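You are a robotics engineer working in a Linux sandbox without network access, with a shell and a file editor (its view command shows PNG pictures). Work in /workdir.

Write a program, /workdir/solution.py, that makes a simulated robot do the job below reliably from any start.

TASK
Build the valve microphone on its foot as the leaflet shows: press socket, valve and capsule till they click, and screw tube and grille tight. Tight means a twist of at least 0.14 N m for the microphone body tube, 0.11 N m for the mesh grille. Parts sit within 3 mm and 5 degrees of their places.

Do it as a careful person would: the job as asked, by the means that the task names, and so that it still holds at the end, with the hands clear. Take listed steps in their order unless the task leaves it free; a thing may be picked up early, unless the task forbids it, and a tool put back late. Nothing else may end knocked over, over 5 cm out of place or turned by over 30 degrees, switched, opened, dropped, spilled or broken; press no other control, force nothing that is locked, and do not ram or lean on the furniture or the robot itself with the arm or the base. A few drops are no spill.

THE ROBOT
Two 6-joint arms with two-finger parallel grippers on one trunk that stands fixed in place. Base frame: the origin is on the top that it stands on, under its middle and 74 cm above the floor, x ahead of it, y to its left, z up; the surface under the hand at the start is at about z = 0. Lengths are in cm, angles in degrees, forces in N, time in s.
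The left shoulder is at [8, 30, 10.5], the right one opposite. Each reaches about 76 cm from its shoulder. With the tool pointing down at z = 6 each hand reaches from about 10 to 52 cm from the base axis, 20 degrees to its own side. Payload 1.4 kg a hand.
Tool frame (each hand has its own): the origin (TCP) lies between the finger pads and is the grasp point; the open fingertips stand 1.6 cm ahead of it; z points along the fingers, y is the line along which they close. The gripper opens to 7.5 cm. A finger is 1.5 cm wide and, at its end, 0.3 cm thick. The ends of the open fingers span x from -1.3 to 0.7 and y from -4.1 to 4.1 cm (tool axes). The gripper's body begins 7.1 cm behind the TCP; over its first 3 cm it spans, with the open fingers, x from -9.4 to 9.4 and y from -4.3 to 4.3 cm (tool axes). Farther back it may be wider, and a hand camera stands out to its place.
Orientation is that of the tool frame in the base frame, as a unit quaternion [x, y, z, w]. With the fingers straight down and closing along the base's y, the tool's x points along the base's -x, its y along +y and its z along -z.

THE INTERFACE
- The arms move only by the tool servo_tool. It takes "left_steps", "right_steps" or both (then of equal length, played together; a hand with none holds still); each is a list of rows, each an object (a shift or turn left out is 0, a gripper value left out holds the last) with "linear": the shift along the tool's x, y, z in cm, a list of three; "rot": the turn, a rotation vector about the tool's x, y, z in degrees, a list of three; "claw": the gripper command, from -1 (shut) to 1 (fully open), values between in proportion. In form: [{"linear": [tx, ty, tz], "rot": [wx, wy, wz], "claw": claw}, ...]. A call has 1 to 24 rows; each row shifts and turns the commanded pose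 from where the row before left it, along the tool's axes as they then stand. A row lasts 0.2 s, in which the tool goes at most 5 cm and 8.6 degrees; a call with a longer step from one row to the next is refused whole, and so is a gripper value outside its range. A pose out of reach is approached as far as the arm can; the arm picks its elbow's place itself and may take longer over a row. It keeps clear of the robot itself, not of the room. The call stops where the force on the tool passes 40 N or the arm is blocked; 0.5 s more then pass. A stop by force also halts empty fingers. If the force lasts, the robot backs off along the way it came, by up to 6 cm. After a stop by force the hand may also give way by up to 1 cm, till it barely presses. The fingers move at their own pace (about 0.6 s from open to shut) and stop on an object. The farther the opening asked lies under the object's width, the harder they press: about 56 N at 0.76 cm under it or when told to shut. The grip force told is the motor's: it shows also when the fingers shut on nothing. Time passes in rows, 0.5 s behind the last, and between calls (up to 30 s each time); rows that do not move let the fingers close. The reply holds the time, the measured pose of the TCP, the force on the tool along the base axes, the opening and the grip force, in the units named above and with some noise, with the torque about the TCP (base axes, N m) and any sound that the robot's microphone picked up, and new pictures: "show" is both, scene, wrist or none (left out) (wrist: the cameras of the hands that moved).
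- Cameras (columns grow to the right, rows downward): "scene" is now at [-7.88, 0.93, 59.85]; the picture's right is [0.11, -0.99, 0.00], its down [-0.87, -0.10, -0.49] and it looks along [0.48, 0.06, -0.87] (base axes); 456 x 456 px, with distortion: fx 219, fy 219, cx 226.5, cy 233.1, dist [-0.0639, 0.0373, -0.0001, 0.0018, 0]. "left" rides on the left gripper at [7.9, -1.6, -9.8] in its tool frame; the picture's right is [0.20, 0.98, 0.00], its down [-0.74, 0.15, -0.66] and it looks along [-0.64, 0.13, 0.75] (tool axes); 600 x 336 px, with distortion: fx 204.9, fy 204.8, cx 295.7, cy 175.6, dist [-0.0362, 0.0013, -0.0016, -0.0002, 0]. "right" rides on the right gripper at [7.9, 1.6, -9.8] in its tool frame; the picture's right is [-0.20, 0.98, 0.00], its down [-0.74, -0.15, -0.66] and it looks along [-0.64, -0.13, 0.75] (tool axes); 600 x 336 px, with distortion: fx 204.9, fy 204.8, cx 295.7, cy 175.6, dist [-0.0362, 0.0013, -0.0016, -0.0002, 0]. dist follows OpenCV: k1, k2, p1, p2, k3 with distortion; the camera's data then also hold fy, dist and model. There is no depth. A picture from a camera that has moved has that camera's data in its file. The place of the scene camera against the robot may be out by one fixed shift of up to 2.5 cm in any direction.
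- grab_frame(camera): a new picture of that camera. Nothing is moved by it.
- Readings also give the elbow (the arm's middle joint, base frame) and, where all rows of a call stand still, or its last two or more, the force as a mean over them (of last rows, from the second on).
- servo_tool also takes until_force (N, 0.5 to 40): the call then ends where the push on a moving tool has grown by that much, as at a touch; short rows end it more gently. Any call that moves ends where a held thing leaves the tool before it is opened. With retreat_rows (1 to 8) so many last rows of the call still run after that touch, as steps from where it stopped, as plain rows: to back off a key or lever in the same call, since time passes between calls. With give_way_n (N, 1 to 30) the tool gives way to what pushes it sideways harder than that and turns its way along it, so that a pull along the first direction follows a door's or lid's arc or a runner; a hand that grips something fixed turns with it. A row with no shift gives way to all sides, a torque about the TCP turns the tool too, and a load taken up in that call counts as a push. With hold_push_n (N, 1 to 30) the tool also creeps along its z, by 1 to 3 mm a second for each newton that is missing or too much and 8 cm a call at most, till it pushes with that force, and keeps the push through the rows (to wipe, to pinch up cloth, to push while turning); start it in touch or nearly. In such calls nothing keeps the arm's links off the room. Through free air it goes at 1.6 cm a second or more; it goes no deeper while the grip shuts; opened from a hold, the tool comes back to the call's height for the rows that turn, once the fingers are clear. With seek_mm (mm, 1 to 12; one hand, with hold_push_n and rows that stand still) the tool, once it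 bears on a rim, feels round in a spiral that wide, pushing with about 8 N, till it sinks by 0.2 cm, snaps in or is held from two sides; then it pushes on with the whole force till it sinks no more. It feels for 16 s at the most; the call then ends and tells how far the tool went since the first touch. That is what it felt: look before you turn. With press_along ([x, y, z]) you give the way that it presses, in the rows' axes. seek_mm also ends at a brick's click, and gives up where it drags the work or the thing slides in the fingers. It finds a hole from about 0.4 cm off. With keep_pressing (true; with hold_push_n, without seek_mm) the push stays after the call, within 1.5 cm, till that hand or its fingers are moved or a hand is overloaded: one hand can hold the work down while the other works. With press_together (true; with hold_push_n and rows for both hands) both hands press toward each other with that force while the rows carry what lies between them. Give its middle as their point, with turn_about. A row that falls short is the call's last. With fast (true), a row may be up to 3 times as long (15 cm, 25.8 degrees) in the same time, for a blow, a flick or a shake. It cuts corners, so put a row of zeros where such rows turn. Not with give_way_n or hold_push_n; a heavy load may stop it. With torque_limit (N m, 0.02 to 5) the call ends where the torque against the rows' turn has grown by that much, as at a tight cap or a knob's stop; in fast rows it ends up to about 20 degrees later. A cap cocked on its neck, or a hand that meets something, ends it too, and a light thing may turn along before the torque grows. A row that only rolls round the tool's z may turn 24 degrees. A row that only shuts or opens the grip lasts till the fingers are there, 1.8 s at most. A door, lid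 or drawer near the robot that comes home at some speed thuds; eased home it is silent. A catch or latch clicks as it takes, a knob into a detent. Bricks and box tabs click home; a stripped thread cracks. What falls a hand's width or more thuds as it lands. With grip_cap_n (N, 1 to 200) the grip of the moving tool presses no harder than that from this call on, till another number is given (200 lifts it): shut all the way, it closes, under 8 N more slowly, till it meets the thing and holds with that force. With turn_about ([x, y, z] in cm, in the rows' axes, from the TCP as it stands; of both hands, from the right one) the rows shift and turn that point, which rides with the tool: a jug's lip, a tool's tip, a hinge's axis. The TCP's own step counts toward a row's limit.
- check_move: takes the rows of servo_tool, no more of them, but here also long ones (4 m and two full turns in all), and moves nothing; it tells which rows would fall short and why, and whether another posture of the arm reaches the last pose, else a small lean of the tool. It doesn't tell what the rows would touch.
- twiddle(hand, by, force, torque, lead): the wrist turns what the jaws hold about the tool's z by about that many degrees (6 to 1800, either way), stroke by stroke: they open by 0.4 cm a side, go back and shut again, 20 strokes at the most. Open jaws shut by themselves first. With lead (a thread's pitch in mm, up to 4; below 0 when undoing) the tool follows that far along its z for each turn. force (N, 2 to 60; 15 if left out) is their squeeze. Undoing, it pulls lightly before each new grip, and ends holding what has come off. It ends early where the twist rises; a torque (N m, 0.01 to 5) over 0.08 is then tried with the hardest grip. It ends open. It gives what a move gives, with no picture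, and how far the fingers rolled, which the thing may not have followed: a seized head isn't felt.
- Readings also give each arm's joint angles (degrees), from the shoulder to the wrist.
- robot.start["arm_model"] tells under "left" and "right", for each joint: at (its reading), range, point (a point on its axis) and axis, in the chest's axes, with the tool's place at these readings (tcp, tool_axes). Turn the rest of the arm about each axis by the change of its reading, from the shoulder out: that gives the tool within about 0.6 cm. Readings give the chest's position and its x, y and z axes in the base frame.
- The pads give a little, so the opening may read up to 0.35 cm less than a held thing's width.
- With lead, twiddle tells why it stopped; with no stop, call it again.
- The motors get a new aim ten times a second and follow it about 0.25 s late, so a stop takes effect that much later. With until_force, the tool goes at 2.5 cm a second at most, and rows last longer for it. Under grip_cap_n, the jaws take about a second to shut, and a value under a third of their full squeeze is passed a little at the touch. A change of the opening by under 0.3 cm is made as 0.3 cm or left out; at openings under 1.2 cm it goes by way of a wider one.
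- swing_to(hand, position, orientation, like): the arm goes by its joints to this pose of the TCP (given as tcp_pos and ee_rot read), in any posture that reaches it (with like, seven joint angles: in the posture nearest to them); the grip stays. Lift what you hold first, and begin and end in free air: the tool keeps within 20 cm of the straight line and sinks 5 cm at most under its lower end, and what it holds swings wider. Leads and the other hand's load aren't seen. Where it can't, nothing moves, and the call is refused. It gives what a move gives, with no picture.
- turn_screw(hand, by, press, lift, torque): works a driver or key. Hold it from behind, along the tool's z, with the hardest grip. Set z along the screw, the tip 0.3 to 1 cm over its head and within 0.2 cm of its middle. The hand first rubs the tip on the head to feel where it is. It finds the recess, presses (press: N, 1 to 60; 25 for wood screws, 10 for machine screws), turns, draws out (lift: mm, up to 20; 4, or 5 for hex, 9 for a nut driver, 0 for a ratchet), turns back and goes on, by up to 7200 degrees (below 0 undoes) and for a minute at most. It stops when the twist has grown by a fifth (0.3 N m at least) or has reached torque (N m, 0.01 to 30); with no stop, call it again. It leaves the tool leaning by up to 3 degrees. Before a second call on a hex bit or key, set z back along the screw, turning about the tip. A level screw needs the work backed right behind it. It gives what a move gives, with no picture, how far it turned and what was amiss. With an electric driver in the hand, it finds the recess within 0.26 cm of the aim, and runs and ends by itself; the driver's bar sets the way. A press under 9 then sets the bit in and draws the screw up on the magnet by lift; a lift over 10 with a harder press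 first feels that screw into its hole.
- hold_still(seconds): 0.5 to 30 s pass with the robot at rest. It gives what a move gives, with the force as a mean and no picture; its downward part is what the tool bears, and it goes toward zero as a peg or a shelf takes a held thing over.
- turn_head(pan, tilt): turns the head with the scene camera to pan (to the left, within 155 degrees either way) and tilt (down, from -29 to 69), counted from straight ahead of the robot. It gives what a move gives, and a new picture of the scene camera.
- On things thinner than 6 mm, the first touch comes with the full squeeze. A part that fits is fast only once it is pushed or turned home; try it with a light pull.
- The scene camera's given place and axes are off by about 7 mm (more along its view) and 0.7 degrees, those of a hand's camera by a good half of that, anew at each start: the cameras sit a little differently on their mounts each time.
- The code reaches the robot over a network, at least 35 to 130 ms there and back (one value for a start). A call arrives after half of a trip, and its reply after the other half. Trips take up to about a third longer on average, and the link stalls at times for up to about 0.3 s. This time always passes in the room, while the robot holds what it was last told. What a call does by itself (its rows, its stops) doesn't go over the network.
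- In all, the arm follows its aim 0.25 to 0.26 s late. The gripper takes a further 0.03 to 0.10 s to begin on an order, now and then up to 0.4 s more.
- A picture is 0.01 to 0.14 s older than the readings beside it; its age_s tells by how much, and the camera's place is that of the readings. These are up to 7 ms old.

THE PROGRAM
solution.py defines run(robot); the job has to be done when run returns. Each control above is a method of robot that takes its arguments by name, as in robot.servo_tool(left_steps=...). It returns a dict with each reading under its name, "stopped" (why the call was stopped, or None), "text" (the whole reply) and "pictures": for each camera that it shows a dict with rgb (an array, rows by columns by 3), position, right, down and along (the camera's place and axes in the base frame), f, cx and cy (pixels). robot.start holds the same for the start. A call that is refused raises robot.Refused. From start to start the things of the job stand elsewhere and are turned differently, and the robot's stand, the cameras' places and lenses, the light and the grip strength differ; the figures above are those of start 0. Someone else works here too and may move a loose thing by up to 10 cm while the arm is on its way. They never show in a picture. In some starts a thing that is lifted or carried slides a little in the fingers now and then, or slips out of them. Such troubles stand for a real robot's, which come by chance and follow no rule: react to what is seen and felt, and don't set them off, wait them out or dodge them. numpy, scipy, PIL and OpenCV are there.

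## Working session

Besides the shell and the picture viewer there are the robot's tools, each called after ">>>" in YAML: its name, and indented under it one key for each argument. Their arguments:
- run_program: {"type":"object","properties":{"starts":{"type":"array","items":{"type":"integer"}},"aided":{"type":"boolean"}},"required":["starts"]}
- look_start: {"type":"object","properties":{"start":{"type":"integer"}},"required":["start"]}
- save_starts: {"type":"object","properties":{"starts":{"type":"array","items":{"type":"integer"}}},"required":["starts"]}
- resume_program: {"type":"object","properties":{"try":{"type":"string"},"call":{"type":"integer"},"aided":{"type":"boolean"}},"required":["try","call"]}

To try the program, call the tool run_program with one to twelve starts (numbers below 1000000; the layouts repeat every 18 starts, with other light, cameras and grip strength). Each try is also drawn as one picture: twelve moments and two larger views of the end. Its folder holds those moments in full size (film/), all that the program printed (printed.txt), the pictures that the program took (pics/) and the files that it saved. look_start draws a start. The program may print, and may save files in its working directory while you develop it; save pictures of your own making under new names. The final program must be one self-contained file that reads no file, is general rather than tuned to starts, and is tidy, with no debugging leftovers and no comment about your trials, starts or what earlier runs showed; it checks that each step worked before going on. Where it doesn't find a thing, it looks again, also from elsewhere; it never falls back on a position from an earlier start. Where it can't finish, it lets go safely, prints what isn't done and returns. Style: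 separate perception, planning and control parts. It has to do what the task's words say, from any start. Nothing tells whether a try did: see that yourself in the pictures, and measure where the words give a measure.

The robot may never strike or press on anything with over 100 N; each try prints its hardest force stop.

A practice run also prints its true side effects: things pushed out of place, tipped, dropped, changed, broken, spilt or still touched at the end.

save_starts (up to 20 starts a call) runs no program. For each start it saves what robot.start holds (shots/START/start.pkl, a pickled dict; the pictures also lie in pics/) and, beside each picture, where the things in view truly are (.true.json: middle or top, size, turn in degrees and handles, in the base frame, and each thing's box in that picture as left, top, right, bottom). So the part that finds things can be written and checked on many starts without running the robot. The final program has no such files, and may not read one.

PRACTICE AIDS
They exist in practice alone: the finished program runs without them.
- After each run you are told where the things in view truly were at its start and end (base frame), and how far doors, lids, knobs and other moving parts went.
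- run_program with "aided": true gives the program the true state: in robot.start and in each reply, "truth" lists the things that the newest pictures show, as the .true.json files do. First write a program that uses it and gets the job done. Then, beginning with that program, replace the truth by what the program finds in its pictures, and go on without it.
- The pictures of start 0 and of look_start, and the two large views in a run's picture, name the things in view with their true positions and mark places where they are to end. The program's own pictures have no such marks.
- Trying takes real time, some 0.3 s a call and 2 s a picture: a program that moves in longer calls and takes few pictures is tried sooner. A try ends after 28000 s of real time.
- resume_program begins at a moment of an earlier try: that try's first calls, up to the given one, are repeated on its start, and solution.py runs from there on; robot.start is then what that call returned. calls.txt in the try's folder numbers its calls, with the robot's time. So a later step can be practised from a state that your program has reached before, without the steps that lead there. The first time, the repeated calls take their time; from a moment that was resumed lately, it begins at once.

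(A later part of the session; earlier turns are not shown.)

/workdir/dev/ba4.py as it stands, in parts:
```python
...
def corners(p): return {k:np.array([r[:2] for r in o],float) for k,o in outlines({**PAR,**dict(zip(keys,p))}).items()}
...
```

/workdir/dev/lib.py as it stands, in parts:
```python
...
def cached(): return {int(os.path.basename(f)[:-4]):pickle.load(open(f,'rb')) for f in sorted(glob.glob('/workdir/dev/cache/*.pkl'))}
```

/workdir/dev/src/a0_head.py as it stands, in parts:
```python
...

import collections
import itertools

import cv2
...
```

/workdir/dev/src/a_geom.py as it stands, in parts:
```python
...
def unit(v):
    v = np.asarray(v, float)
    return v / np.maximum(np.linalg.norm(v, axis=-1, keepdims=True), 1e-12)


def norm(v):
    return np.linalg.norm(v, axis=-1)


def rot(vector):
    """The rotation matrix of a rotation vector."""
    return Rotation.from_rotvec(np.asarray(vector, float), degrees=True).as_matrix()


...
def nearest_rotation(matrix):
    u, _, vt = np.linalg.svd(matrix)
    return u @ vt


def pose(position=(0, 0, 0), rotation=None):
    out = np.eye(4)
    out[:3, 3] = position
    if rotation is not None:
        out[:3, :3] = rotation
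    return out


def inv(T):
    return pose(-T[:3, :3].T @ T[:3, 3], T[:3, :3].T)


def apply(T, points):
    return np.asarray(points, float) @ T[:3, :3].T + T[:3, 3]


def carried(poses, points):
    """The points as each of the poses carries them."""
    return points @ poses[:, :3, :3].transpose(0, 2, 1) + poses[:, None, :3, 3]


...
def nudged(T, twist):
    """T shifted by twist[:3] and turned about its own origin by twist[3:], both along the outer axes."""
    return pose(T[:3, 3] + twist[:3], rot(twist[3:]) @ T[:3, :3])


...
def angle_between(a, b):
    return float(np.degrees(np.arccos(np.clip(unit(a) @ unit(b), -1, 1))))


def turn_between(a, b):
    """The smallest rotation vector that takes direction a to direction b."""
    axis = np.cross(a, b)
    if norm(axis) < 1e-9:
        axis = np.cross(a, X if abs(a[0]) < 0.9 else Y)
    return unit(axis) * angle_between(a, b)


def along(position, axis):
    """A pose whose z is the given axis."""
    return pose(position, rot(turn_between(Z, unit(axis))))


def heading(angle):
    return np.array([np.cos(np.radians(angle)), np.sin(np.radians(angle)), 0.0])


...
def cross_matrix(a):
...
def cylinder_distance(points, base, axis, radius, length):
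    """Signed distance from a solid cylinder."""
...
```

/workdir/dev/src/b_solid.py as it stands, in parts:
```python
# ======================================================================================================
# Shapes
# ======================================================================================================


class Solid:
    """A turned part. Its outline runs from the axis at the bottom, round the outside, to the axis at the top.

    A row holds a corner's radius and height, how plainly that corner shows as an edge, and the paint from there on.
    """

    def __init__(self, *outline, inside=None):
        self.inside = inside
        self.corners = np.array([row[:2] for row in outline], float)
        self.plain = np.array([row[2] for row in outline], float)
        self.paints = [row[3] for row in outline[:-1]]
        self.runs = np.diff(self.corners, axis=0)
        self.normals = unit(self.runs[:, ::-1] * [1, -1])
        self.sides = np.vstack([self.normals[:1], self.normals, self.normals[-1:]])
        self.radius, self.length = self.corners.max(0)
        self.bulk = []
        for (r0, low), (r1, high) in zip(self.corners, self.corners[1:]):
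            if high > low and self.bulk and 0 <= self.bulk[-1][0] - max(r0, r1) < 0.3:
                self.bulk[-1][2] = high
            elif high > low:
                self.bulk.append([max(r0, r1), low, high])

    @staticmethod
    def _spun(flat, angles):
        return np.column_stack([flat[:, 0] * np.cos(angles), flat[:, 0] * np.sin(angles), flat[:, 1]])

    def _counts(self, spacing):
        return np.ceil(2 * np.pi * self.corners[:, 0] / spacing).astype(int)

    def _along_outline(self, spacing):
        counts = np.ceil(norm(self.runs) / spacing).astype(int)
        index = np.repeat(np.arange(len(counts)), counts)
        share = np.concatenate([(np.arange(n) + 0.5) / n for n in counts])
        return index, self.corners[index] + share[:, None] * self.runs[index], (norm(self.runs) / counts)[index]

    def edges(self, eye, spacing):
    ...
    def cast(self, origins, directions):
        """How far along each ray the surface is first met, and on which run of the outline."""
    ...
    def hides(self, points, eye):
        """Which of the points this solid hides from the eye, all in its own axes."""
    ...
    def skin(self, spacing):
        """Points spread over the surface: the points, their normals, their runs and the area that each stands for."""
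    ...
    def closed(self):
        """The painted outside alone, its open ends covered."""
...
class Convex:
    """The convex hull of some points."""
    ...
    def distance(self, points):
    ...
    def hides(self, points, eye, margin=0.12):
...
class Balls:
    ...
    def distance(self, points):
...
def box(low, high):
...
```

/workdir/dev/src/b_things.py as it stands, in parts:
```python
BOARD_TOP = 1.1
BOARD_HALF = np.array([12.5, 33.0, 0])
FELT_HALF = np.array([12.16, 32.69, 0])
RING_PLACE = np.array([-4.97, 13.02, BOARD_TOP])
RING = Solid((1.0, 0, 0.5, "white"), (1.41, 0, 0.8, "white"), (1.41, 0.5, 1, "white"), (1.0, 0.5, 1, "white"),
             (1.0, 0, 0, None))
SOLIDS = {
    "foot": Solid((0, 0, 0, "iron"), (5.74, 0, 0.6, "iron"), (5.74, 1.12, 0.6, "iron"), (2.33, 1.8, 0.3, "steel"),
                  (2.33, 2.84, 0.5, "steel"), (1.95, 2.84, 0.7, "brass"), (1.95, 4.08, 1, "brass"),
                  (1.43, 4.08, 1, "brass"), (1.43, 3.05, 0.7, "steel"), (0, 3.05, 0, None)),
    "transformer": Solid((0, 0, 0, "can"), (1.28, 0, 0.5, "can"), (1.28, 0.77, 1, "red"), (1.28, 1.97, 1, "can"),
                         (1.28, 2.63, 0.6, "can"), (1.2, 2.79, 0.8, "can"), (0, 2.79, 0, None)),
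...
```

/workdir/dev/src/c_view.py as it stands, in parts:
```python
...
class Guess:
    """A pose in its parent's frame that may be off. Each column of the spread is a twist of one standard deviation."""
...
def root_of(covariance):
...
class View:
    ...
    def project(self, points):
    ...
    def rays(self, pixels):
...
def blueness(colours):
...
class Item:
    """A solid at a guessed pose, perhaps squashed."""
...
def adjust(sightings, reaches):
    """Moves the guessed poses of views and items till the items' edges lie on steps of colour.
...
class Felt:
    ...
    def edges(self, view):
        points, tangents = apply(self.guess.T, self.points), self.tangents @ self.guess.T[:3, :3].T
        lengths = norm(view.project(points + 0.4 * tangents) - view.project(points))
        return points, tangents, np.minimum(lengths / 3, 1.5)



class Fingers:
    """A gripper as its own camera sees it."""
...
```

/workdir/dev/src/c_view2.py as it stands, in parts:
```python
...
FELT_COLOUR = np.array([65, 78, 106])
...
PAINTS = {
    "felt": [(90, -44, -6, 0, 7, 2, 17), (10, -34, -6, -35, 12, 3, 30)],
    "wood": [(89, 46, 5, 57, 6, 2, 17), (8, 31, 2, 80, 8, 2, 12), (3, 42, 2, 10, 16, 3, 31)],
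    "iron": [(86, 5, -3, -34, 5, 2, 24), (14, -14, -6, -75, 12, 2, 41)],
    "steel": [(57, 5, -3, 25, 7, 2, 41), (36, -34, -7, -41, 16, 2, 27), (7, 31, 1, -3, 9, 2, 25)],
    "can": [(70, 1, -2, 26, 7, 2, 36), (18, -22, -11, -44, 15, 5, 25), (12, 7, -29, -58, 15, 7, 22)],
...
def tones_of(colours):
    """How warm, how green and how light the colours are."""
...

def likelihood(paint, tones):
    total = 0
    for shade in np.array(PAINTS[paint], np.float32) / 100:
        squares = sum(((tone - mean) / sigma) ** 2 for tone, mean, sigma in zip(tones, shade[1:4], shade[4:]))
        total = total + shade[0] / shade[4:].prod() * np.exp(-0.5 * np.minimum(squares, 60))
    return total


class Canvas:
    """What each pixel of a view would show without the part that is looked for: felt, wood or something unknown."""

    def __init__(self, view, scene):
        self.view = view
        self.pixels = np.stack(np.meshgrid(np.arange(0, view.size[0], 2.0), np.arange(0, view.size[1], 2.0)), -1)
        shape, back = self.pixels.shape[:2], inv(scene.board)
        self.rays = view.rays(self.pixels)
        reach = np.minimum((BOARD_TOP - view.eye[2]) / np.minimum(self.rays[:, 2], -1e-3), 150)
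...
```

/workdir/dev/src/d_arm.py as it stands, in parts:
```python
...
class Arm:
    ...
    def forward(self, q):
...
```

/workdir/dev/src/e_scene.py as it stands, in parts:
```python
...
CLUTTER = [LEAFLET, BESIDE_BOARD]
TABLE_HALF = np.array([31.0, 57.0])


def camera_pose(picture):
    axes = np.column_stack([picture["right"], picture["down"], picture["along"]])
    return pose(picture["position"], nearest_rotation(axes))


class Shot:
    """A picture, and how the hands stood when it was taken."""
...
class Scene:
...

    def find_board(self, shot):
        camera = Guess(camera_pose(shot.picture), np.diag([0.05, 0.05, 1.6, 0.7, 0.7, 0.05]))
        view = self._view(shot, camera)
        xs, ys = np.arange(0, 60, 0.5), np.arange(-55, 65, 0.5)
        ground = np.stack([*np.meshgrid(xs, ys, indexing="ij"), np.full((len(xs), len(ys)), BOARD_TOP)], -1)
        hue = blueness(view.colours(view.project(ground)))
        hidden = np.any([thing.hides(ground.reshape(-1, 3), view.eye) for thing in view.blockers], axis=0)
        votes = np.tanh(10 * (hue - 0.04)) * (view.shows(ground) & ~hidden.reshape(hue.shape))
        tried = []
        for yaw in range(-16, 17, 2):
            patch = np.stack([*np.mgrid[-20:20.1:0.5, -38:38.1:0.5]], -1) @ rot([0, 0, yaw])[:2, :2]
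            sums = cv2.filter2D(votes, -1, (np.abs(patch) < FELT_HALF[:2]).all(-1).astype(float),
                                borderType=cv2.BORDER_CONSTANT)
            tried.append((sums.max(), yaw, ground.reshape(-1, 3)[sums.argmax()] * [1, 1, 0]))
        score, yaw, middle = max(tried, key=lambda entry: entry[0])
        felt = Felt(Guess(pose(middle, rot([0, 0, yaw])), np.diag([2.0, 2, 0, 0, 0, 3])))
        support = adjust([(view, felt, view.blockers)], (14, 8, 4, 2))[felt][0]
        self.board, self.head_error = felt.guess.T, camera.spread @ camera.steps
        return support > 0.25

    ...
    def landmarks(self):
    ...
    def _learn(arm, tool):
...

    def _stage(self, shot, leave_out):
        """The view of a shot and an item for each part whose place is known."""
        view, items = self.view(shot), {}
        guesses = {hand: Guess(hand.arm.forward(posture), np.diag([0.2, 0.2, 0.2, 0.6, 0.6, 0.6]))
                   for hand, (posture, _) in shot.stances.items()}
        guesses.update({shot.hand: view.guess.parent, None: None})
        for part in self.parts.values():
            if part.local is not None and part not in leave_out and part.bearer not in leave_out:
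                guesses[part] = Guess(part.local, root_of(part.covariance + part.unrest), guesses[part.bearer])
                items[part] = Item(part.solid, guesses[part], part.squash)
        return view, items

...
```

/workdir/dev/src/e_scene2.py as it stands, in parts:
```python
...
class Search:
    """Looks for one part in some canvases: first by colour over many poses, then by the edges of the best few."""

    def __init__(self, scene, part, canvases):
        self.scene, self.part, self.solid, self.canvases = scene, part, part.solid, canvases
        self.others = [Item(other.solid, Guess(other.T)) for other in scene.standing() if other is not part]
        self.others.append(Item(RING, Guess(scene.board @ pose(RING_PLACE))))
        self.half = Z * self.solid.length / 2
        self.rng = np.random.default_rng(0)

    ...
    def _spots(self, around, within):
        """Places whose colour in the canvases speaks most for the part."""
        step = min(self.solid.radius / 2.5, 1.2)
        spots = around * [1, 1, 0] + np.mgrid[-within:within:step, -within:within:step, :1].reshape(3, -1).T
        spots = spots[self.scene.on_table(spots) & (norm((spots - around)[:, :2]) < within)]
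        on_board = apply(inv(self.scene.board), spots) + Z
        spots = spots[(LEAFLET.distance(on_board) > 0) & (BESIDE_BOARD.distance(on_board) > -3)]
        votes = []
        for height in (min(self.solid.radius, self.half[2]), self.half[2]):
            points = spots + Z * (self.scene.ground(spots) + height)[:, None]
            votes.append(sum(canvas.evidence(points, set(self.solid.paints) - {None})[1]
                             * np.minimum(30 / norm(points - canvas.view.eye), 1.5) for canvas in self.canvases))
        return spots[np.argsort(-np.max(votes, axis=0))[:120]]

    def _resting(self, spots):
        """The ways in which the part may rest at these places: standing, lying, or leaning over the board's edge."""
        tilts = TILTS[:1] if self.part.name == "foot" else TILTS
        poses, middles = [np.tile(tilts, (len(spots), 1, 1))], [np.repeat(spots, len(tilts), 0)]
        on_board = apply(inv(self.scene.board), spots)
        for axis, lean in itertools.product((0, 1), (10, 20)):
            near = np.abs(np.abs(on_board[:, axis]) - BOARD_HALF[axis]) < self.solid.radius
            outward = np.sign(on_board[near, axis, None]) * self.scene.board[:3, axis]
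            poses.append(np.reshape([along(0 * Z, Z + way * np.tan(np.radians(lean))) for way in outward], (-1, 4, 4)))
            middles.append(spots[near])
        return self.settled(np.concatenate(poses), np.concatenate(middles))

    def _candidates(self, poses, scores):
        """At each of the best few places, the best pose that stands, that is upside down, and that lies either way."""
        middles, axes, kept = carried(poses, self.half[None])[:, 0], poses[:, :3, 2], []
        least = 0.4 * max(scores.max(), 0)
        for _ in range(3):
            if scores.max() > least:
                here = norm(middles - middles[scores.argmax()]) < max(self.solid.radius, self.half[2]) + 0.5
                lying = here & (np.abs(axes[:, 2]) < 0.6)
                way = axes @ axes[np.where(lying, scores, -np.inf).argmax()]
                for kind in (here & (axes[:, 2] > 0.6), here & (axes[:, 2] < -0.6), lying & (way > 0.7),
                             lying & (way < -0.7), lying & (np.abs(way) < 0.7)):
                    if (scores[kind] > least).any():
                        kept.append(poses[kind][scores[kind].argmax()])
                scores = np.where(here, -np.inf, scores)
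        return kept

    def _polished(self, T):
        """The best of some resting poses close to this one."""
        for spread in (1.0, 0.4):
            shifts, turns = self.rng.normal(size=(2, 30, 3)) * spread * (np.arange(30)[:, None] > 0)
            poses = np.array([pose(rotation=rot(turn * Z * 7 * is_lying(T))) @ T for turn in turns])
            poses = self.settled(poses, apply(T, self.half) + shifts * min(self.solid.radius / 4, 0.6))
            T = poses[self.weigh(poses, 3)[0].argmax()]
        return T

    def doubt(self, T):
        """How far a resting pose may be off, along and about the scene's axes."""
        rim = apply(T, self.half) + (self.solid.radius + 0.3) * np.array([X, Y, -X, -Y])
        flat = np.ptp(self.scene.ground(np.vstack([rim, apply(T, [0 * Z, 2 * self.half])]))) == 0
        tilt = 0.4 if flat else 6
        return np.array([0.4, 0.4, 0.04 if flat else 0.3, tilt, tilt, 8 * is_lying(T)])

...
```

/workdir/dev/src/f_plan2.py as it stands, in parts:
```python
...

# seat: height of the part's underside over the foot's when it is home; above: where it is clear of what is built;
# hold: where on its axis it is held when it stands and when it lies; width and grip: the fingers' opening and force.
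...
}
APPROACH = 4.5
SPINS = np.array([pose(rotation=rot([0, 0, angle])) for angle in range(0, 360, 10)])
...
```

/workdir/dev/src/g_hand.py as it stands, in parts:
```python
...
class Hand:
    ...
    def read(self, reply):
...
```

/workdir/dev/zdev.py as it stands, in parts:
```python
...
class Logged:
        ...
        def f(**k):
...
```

```bash
cd /workdir/dev; export OMP_NUM_THREADS=1; python - <<'E'
s=open('src/c_view2.py').read(); a=s.index('class Canvas:')
s=s[:a]+'''Weights = collections.namedtuple("Weights", "evidence most seen whole")


class Canvas:
    """A view whose camera is settled, and what each of its pixels should show: felt, wood, a known thing or anything."""

    def __init__(self, view, scene):
        self.view, self.layers = copy.copy(view), {}
        self.view.guess = Guess(view.T)
        pixels = np.stack(np.meshgrid(np.arange(0, view.size[0], 2.0), np.arange(0, view.size[1], 2.0)), -1)
        shape, back = pixels.shape[:2], inv(scene.board)
        self.rays = view.rays(pixels)
        reach = np.minimum((BOARD_TOP - view.eye[2]) / np.minimum(self.rays[:, 2], -1e-3), 150)
        ground = view.eye + self.rays * reach[:, None]
        robot = np.any([blocker.hides(ground, view.eye) for blocker in view.blockers], axis=0)
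        self.open = ~ndimage.binary_dilation(robot.reshape(shape))
        on_board = apply(back, ground)
        plain = ~np.any([thing.hides(on_board, apply(back, view.eye)) for thing in (LEAFLET, BESIDE_BOARD)], axis=0)
        plain &= scene.on_table(ground) & (reach < 150)
        beyond = (np.abs(on_board) - FELT_HALF)[:, :2].max(1)
        grounds = {"felt": beyond < 0.4, "wood": beyond > -0.4, "steel": LETTERING.distance(on_board) < 0}
        self.grounds = {paint: (where & plain).reshape(shape) for paint, where in grounds.items()}
        colours = view.smooth[::2, ::2][self.grounds["felt"] & self.open]
        colours = colours[blueness(colours) > 0.05]
        self.gain = FELT_COLOUR / (np.median(colours, axis=0) if len(colours) > 100 else FELT_COLOUR)

    def add(self, name, item):
        """Puts in a thing whose place is known."""
        back, solid, eye = np.linalg.inv(item.T), item.solid, self.view.eye
        near = np.flatnonzero(norm(np.cross(self.rays, item.middle - eye)) < np.hypot(solid.radius, solid.length / 2))
        depth = np.full(len(self.rays), np.inf)
        depth[near] = solid.cast(np.tile(apply(back, eye), (len(near), 1)), self.rays[near] @ back[:3, :3].T)[0]
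        self.layers[name] = Item(solid, Guess(item.guess.T), item.squash), depth.reshape(self.open.shape)

    def blockers(self, name):
        return self.view.blockers + [item for other, (item, _) in self.layers.items() if other != name]

    def evidence(self, name, points, paints):
        """For points of the named part: how much better the paints explain their colours than what else would show
        there, how much that could be at the most, and whether they are in sight."""
        view = self.view
        pixels = view.project(points)
        seen = (view.depth(points) > 1) & ((pixels > 1) & (pixels < view.size - 3)).all(-1)
        column, row = np.rint(pixels[seen] / 2).astype(int).T
        tones = tones_of(view.smooth[tuple(np.rint(pixels[seen]).astype(int).T[::-1])] * self.gain)
        visible, distances = self.open[row, column], norm(points[seen] - view.eye)
        behind = [([paint], where[row, column]) for paint, where in self.grounds.items()]
        for other, (item, depth) in self.layers.items():
            if other != name:
                visible &= distances < depth[row, column]
                behind.append((item.solid.colours, depth[row, column] < np.inf))
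        ground, known = np.zeros(len(row)), np.zeros(len(row), bool)
        for shown, here in behind:
            if here.any():
                ground[here] += likelihood(shown, tones[:, here])
                known |= here
        anything = likelihood(["any"], tones)
        odds = np.log((likelihood(paints, tones) + 0.04 * anything) / (ground + np.where(known, 0.2, 1) * anything))
        most = np.where(known, 3, 1)
        found = np.zeros((3, len(points)))
        found[:, seen] = np.array([odds.clip(-3, most), most, np.ones(len(row))]) * visible
        return found

    def weigh(self, name, poses, spacing):
        """For each pose of the named part, the Weights summed over its face. A near view counts for more."""
        solid = SOLIDS[name].closed()
        points, normals, runs, areas = solid.skin(spacing)
        placed = carried(poses, points)
        facing = (unit(self.view.eye - placed) * (normals @ poses[:, :3, :3].transpose(0, 2, 1))).sum(-1)
        sums = np.zeros((4, len(poses)))
        for paint in solid.colours:
            which, point = np.nonzero((facing > 0.15) & np.array([own == paint for own in solid.paints])[runs])
            weights = facing[which, point] * areas[point]
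            sums += [np.bincount(which, weights * values, len(poses))
                     for values in (*self.evidence(name, placed[which, point], [paint]), 1)]
        return sums * np.minimum(30 / norm(poses[:, :3, 3] - self.view.eye), 2) ** 2
'''
s=s.replace('''def likelihood(paint, tones):
    total = 0
    for shade in np.array(PAINTS[paint], np.float32) / 100:''','''def likelihood(paints, tones):
    total = 0
    for shade in np.array([shade for paint in paints for shade in PAINTS[paint]], np.float32) / 100:''').replace('    return total\n','    return total / len(paints)\n')
open('src/c_view2.py','w').write(s)
s=open('src/b_solid.py').read().replace('''        self.runs = np.diff''','''        self.colours = sorted(set(self.paints) - {None})
        self.runs = np.diff''',1); open('src/b_solid.py','w').write(s)
s=open('src/a0_head.py').read().replace('import collections\n','import collections\nimport copy\n'); open('src/a0_head.py','w').write(s)
s=open('src/b_things.py').read()
s=s.replace('''RING = Solid(''','''TABLE_HALF = np.array([31.0, 57.0])

# In the board's frame: the lettering on the felt, and the spaces left to the leaflet, to other things and to the parts.
LETTERING = box([-12.2, -8.5, 0], [-10.2, 8.5, 1.2])
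LEAFLET = Convex([(x, y, z) for y in (-27, 33) for x, z in ((13.2, 0), (22.8, 27), (60, 27), (60, 0))])
BESIDE_BOARD = box([-13, 34.5, 0], [25, 70, 9])
KIT_SPACE = box([-19, -35, 0], [14, 35, 12])

RING = Solid(''',1); open('src/b_things.py','w').write(s)
s=open('src/c_view.py').read().replace('''        return points, tangents, np.minimum(lengths / 3, 1.5)



''','''        return points, tangents, np.minimum(lengths / 3, 1.5)


'''); open('src/c_view.py','w').write(s)
E
git mv 2>/dev/null; rm src/e_scene2.py
cat > src/e_find.py <<'E'
# ======================================================================================================
# Perception: searching for a part
# ======================================================================================================

TILTS = np.array([along(0 * Z, axis) for axis in [Z, -Z] + [heading(angle) for angle in range(0, 360, 15)]])
IN_HAND = np.array([0.2, 0.03, 0.2, 0.5, 4, 0.5])
ON_FOOT = np.array([0.2, 0.2, 0.3, 4, 4, 0])


def is_lying(T):
    return bool(abs(T[2, 2]) < 0.6)


class Find(collections.namedtuple("Find", "score colour edges share local doubt")):
    """A pose for a part: how well colours and edges bear it out, and how much of it is in sight."""

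    @property
    def sure(self):
        return self.colour > 0.4 and self.edges > 0.27 and self.share > 0.2

    @property
    def refuted(self):
        return self.share > 0.3 and (self.colour < 0.1 or self.edges < 0.16)


class Search:
    """Looks for one part in some canvases: first by colour over many poses, then by the edges of the best few."""

    def __init__(self, scene, part, canvases, frame=np.eye(4)):
        self.scene, self.part, self.solid, self.canvases, self.frame = scene, part, part.solid, canvases, frame
        self.half = Z * self.solid.length / 2
        self.rng = np.random.default_rng(0)

    def weigh(self, poses, fineness):
        spacing = np.sqrt(self.solid.radius * self.solid.length) / fineness
        poses = self.frame @ poses @ self.part.squash
        return np.array([canvas.weigh(self.part.name, poses, spacing) for canvas in self.canvases])

    def judge(self, local, doubt, edges):
        each = self.weigh(local[None], 6)[..., 0]
        total, share = Weights(*each.sum(0)), (each[:, 2] / each[:, 3].clip(1e-9)).max()
        colour = total.evidence / max(total.most, 1e-9)
        T = self.frame @ local
        unusual = 0.5 * (T[2, 2] < -0.6) + 0.2 * (is_lying(T) and self.part.name not in ("tube", "valve"))
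        sight = np.sqrt(total.seen / (2 * self.solid.radius * self.solid.length))
        return Find((3 * colour + 10 * (edges - 0.25) - unusual) * sight, colour, edges, share, local, doubt)

    def fit(self, local, doubt):
        guess = Guess(local, self.part.spread(local, doubt), Guess(self.frame))
        item = Item(self.solid, guess, self.part.squash)
        sightings = [(canvas.view, item, canvas.blockers(self.part.name)) for canvas in self.canvases]
        find = self.judge(guess.local, doubt, adjust(sightings, (6, 3, 2, 2))[item][0])
        return find._replace(score=find.score - 0.02 * guess.steps @ guess.steps)

    def _with_twins(self, finds):
        """The best find, after the long parts have also been tried a little farther along and the other way round."""
        best = max(finds, key=lambda find: find.score, default=None)
        if best and self.part.name in ("tube", "valve"):
            twins = [best.local @ pose(Z * shift) for shift in (-0.6, 0.6)]
            twins += [best.local @ pose(Z * (self.solid.length + shift), rot(180 * X)) for shift in (-0.6, 0, 0.6)]
            best = max([best] + [self.fit(twin, best.doubt) for twin in twins], key=lambda find: find.score)
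        return best

    def in_hand(self, local):
        """The best pose between the fingers for a part that may have slid there."""
        twists = self.rng.normal(size=(300, 6)) * [0.6, 0, 0.7, 0, 10, 0] @ self.part.spread(local, np.ones(6)).T
        poses = np.array([nudged(local, twist) for twist in twists])
        ranked = poses[np.argsort(-self.weigh(poses, 4).sum(0)[0])[[0, 1, 2, 5, 9]]]
        return self._with_twins([self.fit(start, IN_HAND) for start in [local, *ranked]])

    def at_rest(self, around, within):
        """The best resting pose within so much of a place, or None."""
        spots, finds = self._spots(around, within), []
        if len(spots):
            poses = self._resting(spots)
            scores = np.where(self._free(poses), self.weigh(poses, 1.8).sum(0)[0], -np.inf)
            finds = [self.fit(T, self._doubt(T)) for T in map(self._polished, self._candidates(poses, scores))]
        best = self._with_twins(finds)
        finds = [self.fit(T, ON_FOOT) for T in self.scene.places_on_foot(self.part)] + [best] * bool(best)
        return max(finds, key=lambda find: find.score, default=None)

    def _spots(self, around, within):
        """Places whose colour in the canvases speaks most for the part."""
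        step = min(self.solid.radius / 2.5, 1.2)
        spots = around * [1, 1, 0] + np.mgrid[-within:within:step, -within:within:step, :1].reshape(3, -1).T
        spots = spots[self.scene.on_table(spots) & (norm((spots - around)[:, :2]) < within)]
        on_board = apply(inv(self.scene.board), spots) + Z
        spots = spots[(LEAFLET.distance(on_board) > 0) & (BESIDE_BOARD.distance(on_board) > -3)]
        votes = []
        for height in (min(self.solid.radius, self.half[2]), self.half[2]):
            points = spots + Z * (self.scene.ground(spots, self.part) + height)[:, None]
            votes.append(sum(canvas.evidence(self.part.name, points, self.solid.colours)[0]
                             * np.minimum(30 / norm(points - canvas.view.eye), 2) for canvas in self.canvases))
        return spots[np.argsort(-np.max(votes, axis=0))[:140]]

    def _settled(self, poses, middles):
        """The poses with their middles over these places, let down till they rest on something."""
        rim = np.array([heading(angle) for angle in range(0, 360, 15)])
        hull = [Z * height + rim * radius for radius, low, high in self.solid.bulk for height in (low, high)]
        poses = poses.copy()
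        poses[:, :3, 3] = middles - poses[:, :3, :3] @ self.half
        points = carried(poses, np.vstack(hull + [0 * Z]))
        poses[:, 2, 3] += (self.scene.ground(points, self.part) - points[..., 2]).max(1)
        return poses

    def _resting(self, spots):
        """The ways in which the part may rest at these places: standing, lying, or leaning over the board's edge."""
        tilts = TILTS[:1] if self.part.name == "foot" else TILTS
        poses, middles = [np.tile(tilts, (len(spots), 1, 1))], [np.repeat(spots, len(tilts), 0)]
        on_board = apply(inv(self.scene.board), spots)
        for axis, lean in itertools.product((0, 1), (10, 20)):
            near = np.abs(np.abs(on_board[:, axis]) - BOARD_HALF[axis]) < self.solid.radius
            outward = np.sign(on_board[near, axis, None]) * self.scene.board[:3, axis]
            poses.append(np.reshape([along(0 * Z, Z + way * np.tan(np.radians(lean))) for way in outward], (-1, 4, 4)))
            middles.append(spots[near])
        return self._settled(np.concatenate(poses), np.concatenate(middles))

    def _free(self, poses):
        middles, free = carried(poses, self.half[None])[:, 0], np.ones(len(poses), bool)
        for other in self.scene.standing():
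            if self.part not in (other, other.bearer):
                free &= np.all([cylinder_distance(middles, *cylinder) > 0.1 for cylinder in other.cylinders()], axis=0)
        return free

    def _candidates(self, poses, scores):
        """At each of the best few places, the best pose that stands, leans, is upside down, or lies either way."""
        middles, axes, kept = carried(poses, self.half[None])[:, 0], poses[:, :3, 2], []
        least, up = 0.4 * max(scores.max(), 0), axes[:, 2]
        for _ in range(3):
            if scores.max() > least:
                here = norm(middles - middles[scores.argmax()]) < max(self.solid.radius, self.half[2]) + 0.5
                lying = here & (np.abs(up) < 0.6)
                way = np.abs(axes @ axes[np.where(lying, scores, -np.inf).argmax()])
                ahead = axes @ axes[np.where(lying, scores, -np.inf).argmax()] > 0
                for kind in (here & (up > 0.999), here & (up > 0.6) & (up < 0.999), here & (up < -0.6),
                             lying & (way > 0.7) & ahead, lying & (way > 0.7) & ~ahead, lying & (way < 0.7)):
                    if (scores[kind] > least).any():
                        kept.append(poses[kind][scores[kind].argmax()])
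                scores = np.where(here, -np.inf, scores)
        return kept

    def _polished(self, T):
        """The best of some resting poses close to this one."""
        for spread in (1.0, 0.4):
            shifts, turns = self.rng.normal(size=(2, 30, 3)) * spread * (np.arange(30)[:, None] > 0)
            poses = np.array([pose(rotation=rot(turn * Z * 7 * is_lying(T))) @ T for turn in turns])
            poses = self._settled(poses, apply(T, self.half) + shifts * min(self.solid.radius / 4, 0.6))
            T = poses[self.weigh(poses, 3).sum(0)[0].argmax()]
        return T

    def _doubt(self, T):
        """How far a resting pose may be off, along and about the scene's axes."""
        rim = apply(T, self.half) + (self.solid.radius + 0.3) * np.array([X, Y, -X, -Y])
        flat = np.ptp(self.scene.ground(np.vstack([rim, apply(T, [0 * Z, 2 * self.half])]), self.part)) == 0
        tilt = 0.4 if flat else 6
        return np.array([0.4, 0.4, 0.04 if flat else 0.3, tilt, tilt, 8 * is_lying(T)])
E
python - <<'E'
s=open('src/e_find.py').read()
s=s.replace('''        find = self.judge(guess.local, doubt, adjust(sightings, (6, 3, 2, 2))[item][0])
''','''        edges = adjust(sightings, (6, 3, 2, 2))[item][0]
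        find = self.judge(guess.local, doubt, edges)
''').replace('''                way = np.abs(axes @ axes[np.where(lying, scores, -np.inf).argmax()])
                ahead = axes @ axes[np.where(lying, scores, -np.inf).argmax()] > 0
''','''                way = axes @ axes[np.where(lying, scores, -np.inf).argmax()]
''').replace('lying & (way > 0.7) & ahead, lying & (way > 0.7) & ~ahead, lying & (way < 0.7))','lying & (way > 0.7), lying & (way < -0.7), lying & (np.abs(way) < 0.7))')
open('src/e_find.py','w').write(s)
old=open('src/e_scene.py').read()
mid=old[old.index('    def find_board(self, shot):'):old.index('    def _stage(self')]
new='''# ======================================================================================================
# Perception: where the board, the parts and the hands are
# ======================================================================================================

LARGEST_FIRST = ("foot", "tube", "foam", "grille", "socket", "capsule", "transformer", "valve")
UNREST_IN_HAND = np.array([0.05, 0.01, 0.05, 0.1, 0.7, 0.1])


def camera_pose(picture):
    axes = np.column_stack([picture["right"], picture["down"], picture["along"]])
    return pose(picture["position"], nearest_rotation(axes))


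class Shot:
    """A picture, and how the hands stood when it was taken."""

    def __init__(self, camera, picture, hands):
        self.picture = picture
        self.hand = next((hand for hand in hands if hand.name == camera), None)
        self.stances = {hand: (hand.posture, hand.width) for hand in hands}


class Part:
    """A part of the kit. Its pose is kept in the frame of its bearer: a hand, the foot, or else the scene."""

    def __init__(self, name):
        self.name, self.solid, self.done, self.edges = name, SOLIDS[name], False, 0
        self.local = self.bearer = self.covariance = self.unrest = self.last_seen = None

    @property
    def held(self):
        return self.bearer is not None and not isinstance(self.bearer, Part)

    @property
    def known(self):
        return self.bearer.known if isinstance(self.bearer, Part) else self.local is not None

    @property
    def T(self):
        return self.bearer.T @ self.local if self.bearer else self.local

    @property
    def middle(self):
        return apply(self.T, Z * self.solid.length / 2)

    @property
    def squash(self):
        """How the fingers narrow the foam while they hold it, in its own axes."""
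        squash = np.eye(4)
        if self.name == "foam" and self.held:
            squash[:3, :3] -= np.outer(*[self.local[1, :3]] * 2) * max(1 - self.bearer.width / 2 / self.solid.radius, 0)
        return squash

    def spread(self, local, sigmas):
        """Twists of so much along and about the bearer's axes, turning about the part's middle."""
        twists = np.eye(6)
        twists[:3, 3:] = np.radians(cross_matrix(local[:3, 2] * self.solid.length / 2))
        return twists * sigmas

    def put(self, local, bearer, doubt, unrest=None):
        """Sets the pose, how far off it may be, and how far it may change from one look to the next."""
        if self.local is not None and bearer is self.bearer:
            local = pose(local[:3, 3], rot(turn_between(self.local[:3, 2], local[:3, 2])) @ self.local[:3, :3])
        self.local, self.bearer, self.edges = local, bearer, 0
        if unrest is None:
            unrest = UNREST_IN_HAND if self.held else np.divide(doubt, 6)
        self.covariance, self.unrest = (s @ s.T for s in (self.spread(local, doubt), self.spread(local, unrest)))

    def lose(self):
        self.last_seen, self.local, self.bearer = self.middle, None, None

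    def cylinders(self):
        T = self.T
        return [(apply(T, Z * low), T[:3, 2], radius, high - low) for radius, low, high in self.solid.bulk]


class Scene:
    """What is known of the work place. Its frame is fixed to the board as the head's camera first shows it."""

    def __init__(self, hands):
        self.hands = hands
        self.parts = {name: Part(name) for name in SOLIDS}
        self.foot = self.parts["foot"]
        self.board, self.origin, self.head_error = pose(), np.zeros(3), np.zeros(6)
        self.canvas = None

    def standing(self):
        """The parts whose place is known and that are in no hand."""
        return [part for part in self.parts.values() if part.known and not part.held]

    def lost(self):
        return [self.parts[name] for name in LARGEST_FIRST if self.parts[name].local is None]

    def load_of(self, hand):
        return next((part for part in self.parts.values() if part.bearer is hand), None)

    def on_table(self, points):
        """Whether the points lie over the table, in front of the robot's own feet."""
        x, y = np.moveaxis((points - self.origin)[..., :2], -1, 0)
        inside = (np.abs(apply(inv(self.board), points)[..., :2]) < TABLE_HALF).all(-1)
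        return inside & (x > np.select([np.abs(y) < 7, np.abs(y) > 18], [6.5, 11.5], 0))

    def ground(self, points, part):
        """The height of what the part would rest on under each point: the table, the board or the foot's plate."""
        heights = BOARD_TOP * (np.abs(apply(inv(self.board), points))[..., :2] < BOARD_HALF[:2]).all(-1)
        if part is self.foot or not self.foot.known:
            return heights
        radii, tops = self.foot.solid.corners[3:1:-1].T
        plate = np.interp(norm((points - self.foot.T[:3, 3])[..., :2]), radii, tops, right=-9)
        return np.maximum(heights, plate + self.foot.T[2, 3])

    def places_on_foot(self, part):
        """Where the part would be if it is the next to go on and has landed on what is built."""
        if not self.foot.known or part.name != next((name for name in FITS if not self.parts[name].done), None):
            return []
        fit = FITS[part.name]
        return [self.foot.T @ pose(Z * height) for height in sorted({fit.seat, fit.rest, fit.mouths[-1]})]

'''+mid+'''    def _fit(self, shot, reaches):
        """Fits the camera and the known parts to a shot: its view, an item for each part, and each item's support."""
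        view, items = self.view(shot), {}
        guesses = {hand: Guess(hand.arm.forward(posture), np.diag([0.2, 0.2, 0.2, 0.6, 0.6, 0.6]))
                   for hand, (posture, _) in shot.stances.items()}
        guesses.update({shot.hand: view.guess.parent, None: None})
        for part in self.parts.values():
            if part.known:
                guesses[part] = Guess(part.local, root_of(part.covariance + part.unrest), guesses[part.bearer])
                items[part] = Item(part.solid, guesses[part], part.squash)
        blockers = view.blockers + list(items.values())
        support = adjust([(view, item, blockers) for item in self.landmarks() + list(items.values())], reaches)
        return view, items, {part: support[item][0] for part, item in items.items()}

    def _canvas(self, view, items):
        canvas = Canvas(view, self)
        canvas.add("ring", self.landmarks()[1])
        for part, item in items.items():
            canvas.add(part.name, item)
        return canvas

    def canvas_of(self, shot):
        return self._canvas(*self._fit(shot, (4, 2))[:2])

    def seek(self, part, canvases, everywhere):
        """Searches the canvases for a lost part, near where it was last seen or all over the table."""
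        near = part.last_seen is not None and not everywhere
        find = Search(self, part, canvases).at_rest(*((part.last_seen, 14) if near else (self.board[:3, 3], 60)))
        if find and find.sure:
            part.put(find.local, None, find.doubt)
            for canvas in canvases:
                canvas.add(part.name, Item(part.solid, Guess(part.T)))
        return part.known

    def _check(self, part, item, edges, canvas, closely):
        """Checks that a part is where it was fitted, and searches for it if in doubt. Tells whether it has changed."""
        search = Search(self, part, [canvas], item.guess.parent.T if part.held else pose())
        here = search.judge(item.guess.local if part.held else item.guess.T, None, edges)
        steady = here.sure and not (part.held and edges < 0.8 * part.edges)
        if here.share < 0.3 or (steady and not closely):
            return False
        find = search.in_hand(part.local) if part.held else search.at_rest(item.middle, 3 if here.sure else 13)
        if find and (find.sure or part.held) and find.score > 1.05 * here.score + 0.6:
            part.put(find.local, part.bearer if part.held else None, find.doubt)
            return True
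        if here.refuted and not part.held:
            part.lose()
            return True
        return False

    def look(self, shot, closely=()):
        """Corrects the arm's errors and the parts' poses by one picture. Returns the parts that have changed place."""
        view, items, support = self._fit(shot, (8, 4, 2, 2))
        self.canvas, changed = self._canvas(view, items), []
        for part in (self.parts[name] for name in LARGEST_FIRST):
            if part.known and not part.done and part.bearer is not (shot.hand.other if shot.hand else False):
                if (shot.hand or not part.held) and self._check(part, items[part], support[part], self.canvas, part in closely):
                    changed.append(part)
                    view, items, support = self._fit(shot, (8, 4, 2, 2))
                    self.canvas = self._canvas(view, items)
        if shot.hand:
            self._learn(shot.hand.arm, view.guess.parent)
            for part, item in items.items():
                part.local, part.covariance, part.edges = item.guess.local, item.guess.covariance, support[part]
        return changed
'''
open('src/e_scene.py','w').write(new)
E
cat > src/b_things2.py <<'E'
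# How the parts go on, in the leaflet's order. Heights are those of a part's underside over the foot's.
#   mouths: where it meets what is built, the last being the narrowest; rest: where its own weight takes it;
#   seat: where it is home; hold: where on its axis it is held when it stands and when it lies;
#   width, grip: the fingers' opening and force on it; press: the most force for its click; twist: when it is tight.
Fit = collections.namedtuple("Fit", "mouths rest seat hold width grip press twist")
FITS = {
    "transformer": Fit((4.08,), 3.17, 3.17, (2.15, 1.9), 2.56, 30, 0, 0),
    "socket": Fit((5.97,), 5.9, 5.24, (1.15, 0.7), 3.5, 50, 26, 0),
    "valve": Fit((7.0,), 6.7, 6.4, (3.2, 2.8), 2.05, 38, 28, 0),
    "tube": Fit((11.7, 7.0, 4.08), 3.79, 3.14, (7.5, 5.8), 4.66, 45, 0, 0.14),
    "capsule": Fit((13.42,), 12.8, 12.7, (1.85, 1.5), 3.26, 200, 32, 0),
    "grille": Fit((14.95, 13.45), 13.35, 12.73, (2.4, 2.2), 4.66, 40, 0, 0.11),
    "foam": Fit((17.45,), 13.8, 13.8, (3.5, 3.0), 5.76, 0, 0, 0),
}
E
python - <<'E'
s=open('src/f_plan2.py').read(); a=s.index('# seat: height'); b=s.index('APPROACH = 4.5'); open('src/f_plan2.py','w').write(s[:a]+s[b:])
E
cat > c4.py <<'E'
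from lib import *
C=cached(); sel=[int(a) for a in sys.argv[1].split(',')] if ',' in sys.argv[1] else sorted(C)[int(sys.argv[1])::2]
for n in sel:
    c=C[n]; sc=Scene([]); sc.board,sc.origin=c['board'],c['origin']; t0=time.time()
    cv=[sc._canvas(v,{}) for v in c['views']]
    t1=time.time(); out=[]
    for name in LARGEST_FIRST:
        p=sc.parts[name]; f=Search(sc,p,cv).at_rest(sc.board[:3,3],60)
        if not f or not f.sure: out.append(name+' NONE'+(' %.1f c%.2f e%.2f'%f[:3] if f else '')); continue
        p.put(f.local,None,f.doubt)
        for k in cv: k.add(name,Item(p.solid,Guess(p.T)))
        T=c['poses'][name]; e=norm(p.middle-apply(T,Z*p.solid.length/2)); a=angle_between(T[:3,2],p.T[:3,2])
        out.append('%s%s %.2f %.2f'%(name[:2],' !!%.1f,%d'%(e,a) if e>.3 or a>6 else '',f.colour,f.edges))
    print(n,'%.0fs'%(time.time()-t0),'|'.join(out).replace('0.','.'),flush=True)
E
(python c4.py 0 > /tmp/o0 & python c4.py 1 > /tmp/o1; wait); cat /tmp/o0 /tmp/o1
```

```text
0 11s fo .77 .56|tu .90 .53|fo .88 .65|gr .65 .48|so .98 .55|ca .68 .47|tr !!.0,179 .82 .53|va .93 .40
3 12s fo .77 .56|tu .86 .62|fo .87 .79|gr .69 .57|socket NONE 5.9 c.79 e.22|ca .86 .69|tr .77 .55|va !!.1,178 .77 .38
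5 10s fo .85 .59|tu .84 .52|fo .92 .73|gr .76 .43|so .98 .57|ca .83 .55|tr .89 .53|va .86 .44
11 11s fo .78 .61|tu .89 .60|fo .94 .72|gr .64 .53|so .98 .57|ca .62 .55|tr .86 .52|va .79 .44
20 11s fo .85 .58|tu .94 .51|fo .96 .73|gr .71 .51|so .93 .54|ca .93 .63|tr .87 .51|va .79 .40
25 12s fo .86 .58|tu .90 .55|fo .96 .67|gr .60 .46|so .94 .56|ca .93 .51|tr .88 .51|va .90 .41
28 11s fo .79 .56|tu .72 .48|fo .87 .74|gr .73 .45|so .96 .49|ca .91 .57|tr .73 .50|va .87 .38
31 11s fo .79 .58|tu .91 .55|fo .91 .75|gr .69 .47|so .98 .56|ca .91 .57|tr .83 .52|va .89 .43
33 12s fo .80 .58|tu .87 .50|fo .90 .74|gr .83 .47|so .98 .55|ca .84 .51|tr .85 .49|va .96 .36
1 12s fo .75 .56|tu .89 .50|fo .86 .79|gr .64 .49|so .98 .57|ca .84 .55|tr .82 .53|va .76 .38
4 9s fo .77 .55|tu .91 .50|fo .93 .71|gr .72 .48|so .99 .52|ca .93 .50|tr .87 .51|va .92 .45
9 14s fo .76 .60|tu .87 .53|fo .96 .69|gr .62 .48|so .93 .47|ca .88 .60|tr .80 .53|valve NONE 2.5 c.84 e.14
17 9s fo .80 .57|tu .91 .55|fo .89 .74|gr .72 .41|so 1.00 .58|ca .91 .57|tr .89 .46|va .80 .36
24 11s fo .76 .59|tu .95 .54|fo .94 .68|gr .66 .42|so .99 .56|ca .89 .61|tr .83 .46|va .75 .33
26 12s fo .79 .62|tu .92 .56|fo .85 .73|gr .71 .51|so .89 .59|ca .89 .64|tr .82 .52|va .85 .45
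30 11s fo .73 .67|tu .87 .57|fo .84 .81|grille NONE 3.0 c.85 e.19|so .96 .62|ca .88 .61|tr .81 .58|va .84 .42
32 11s fo .88 .54|tu .86 .50|fo .94 .69|gr .60 .45|so .99 .51|ca .85 .53|tr .88 .45|va !!.1,179 .87 .34
34 9s fo .76 .57|tu .94 .54|fo .87 .73|gr .61 .46|so .99 .52|ca .83 .53|tr .80 .51|va .80 .31
```

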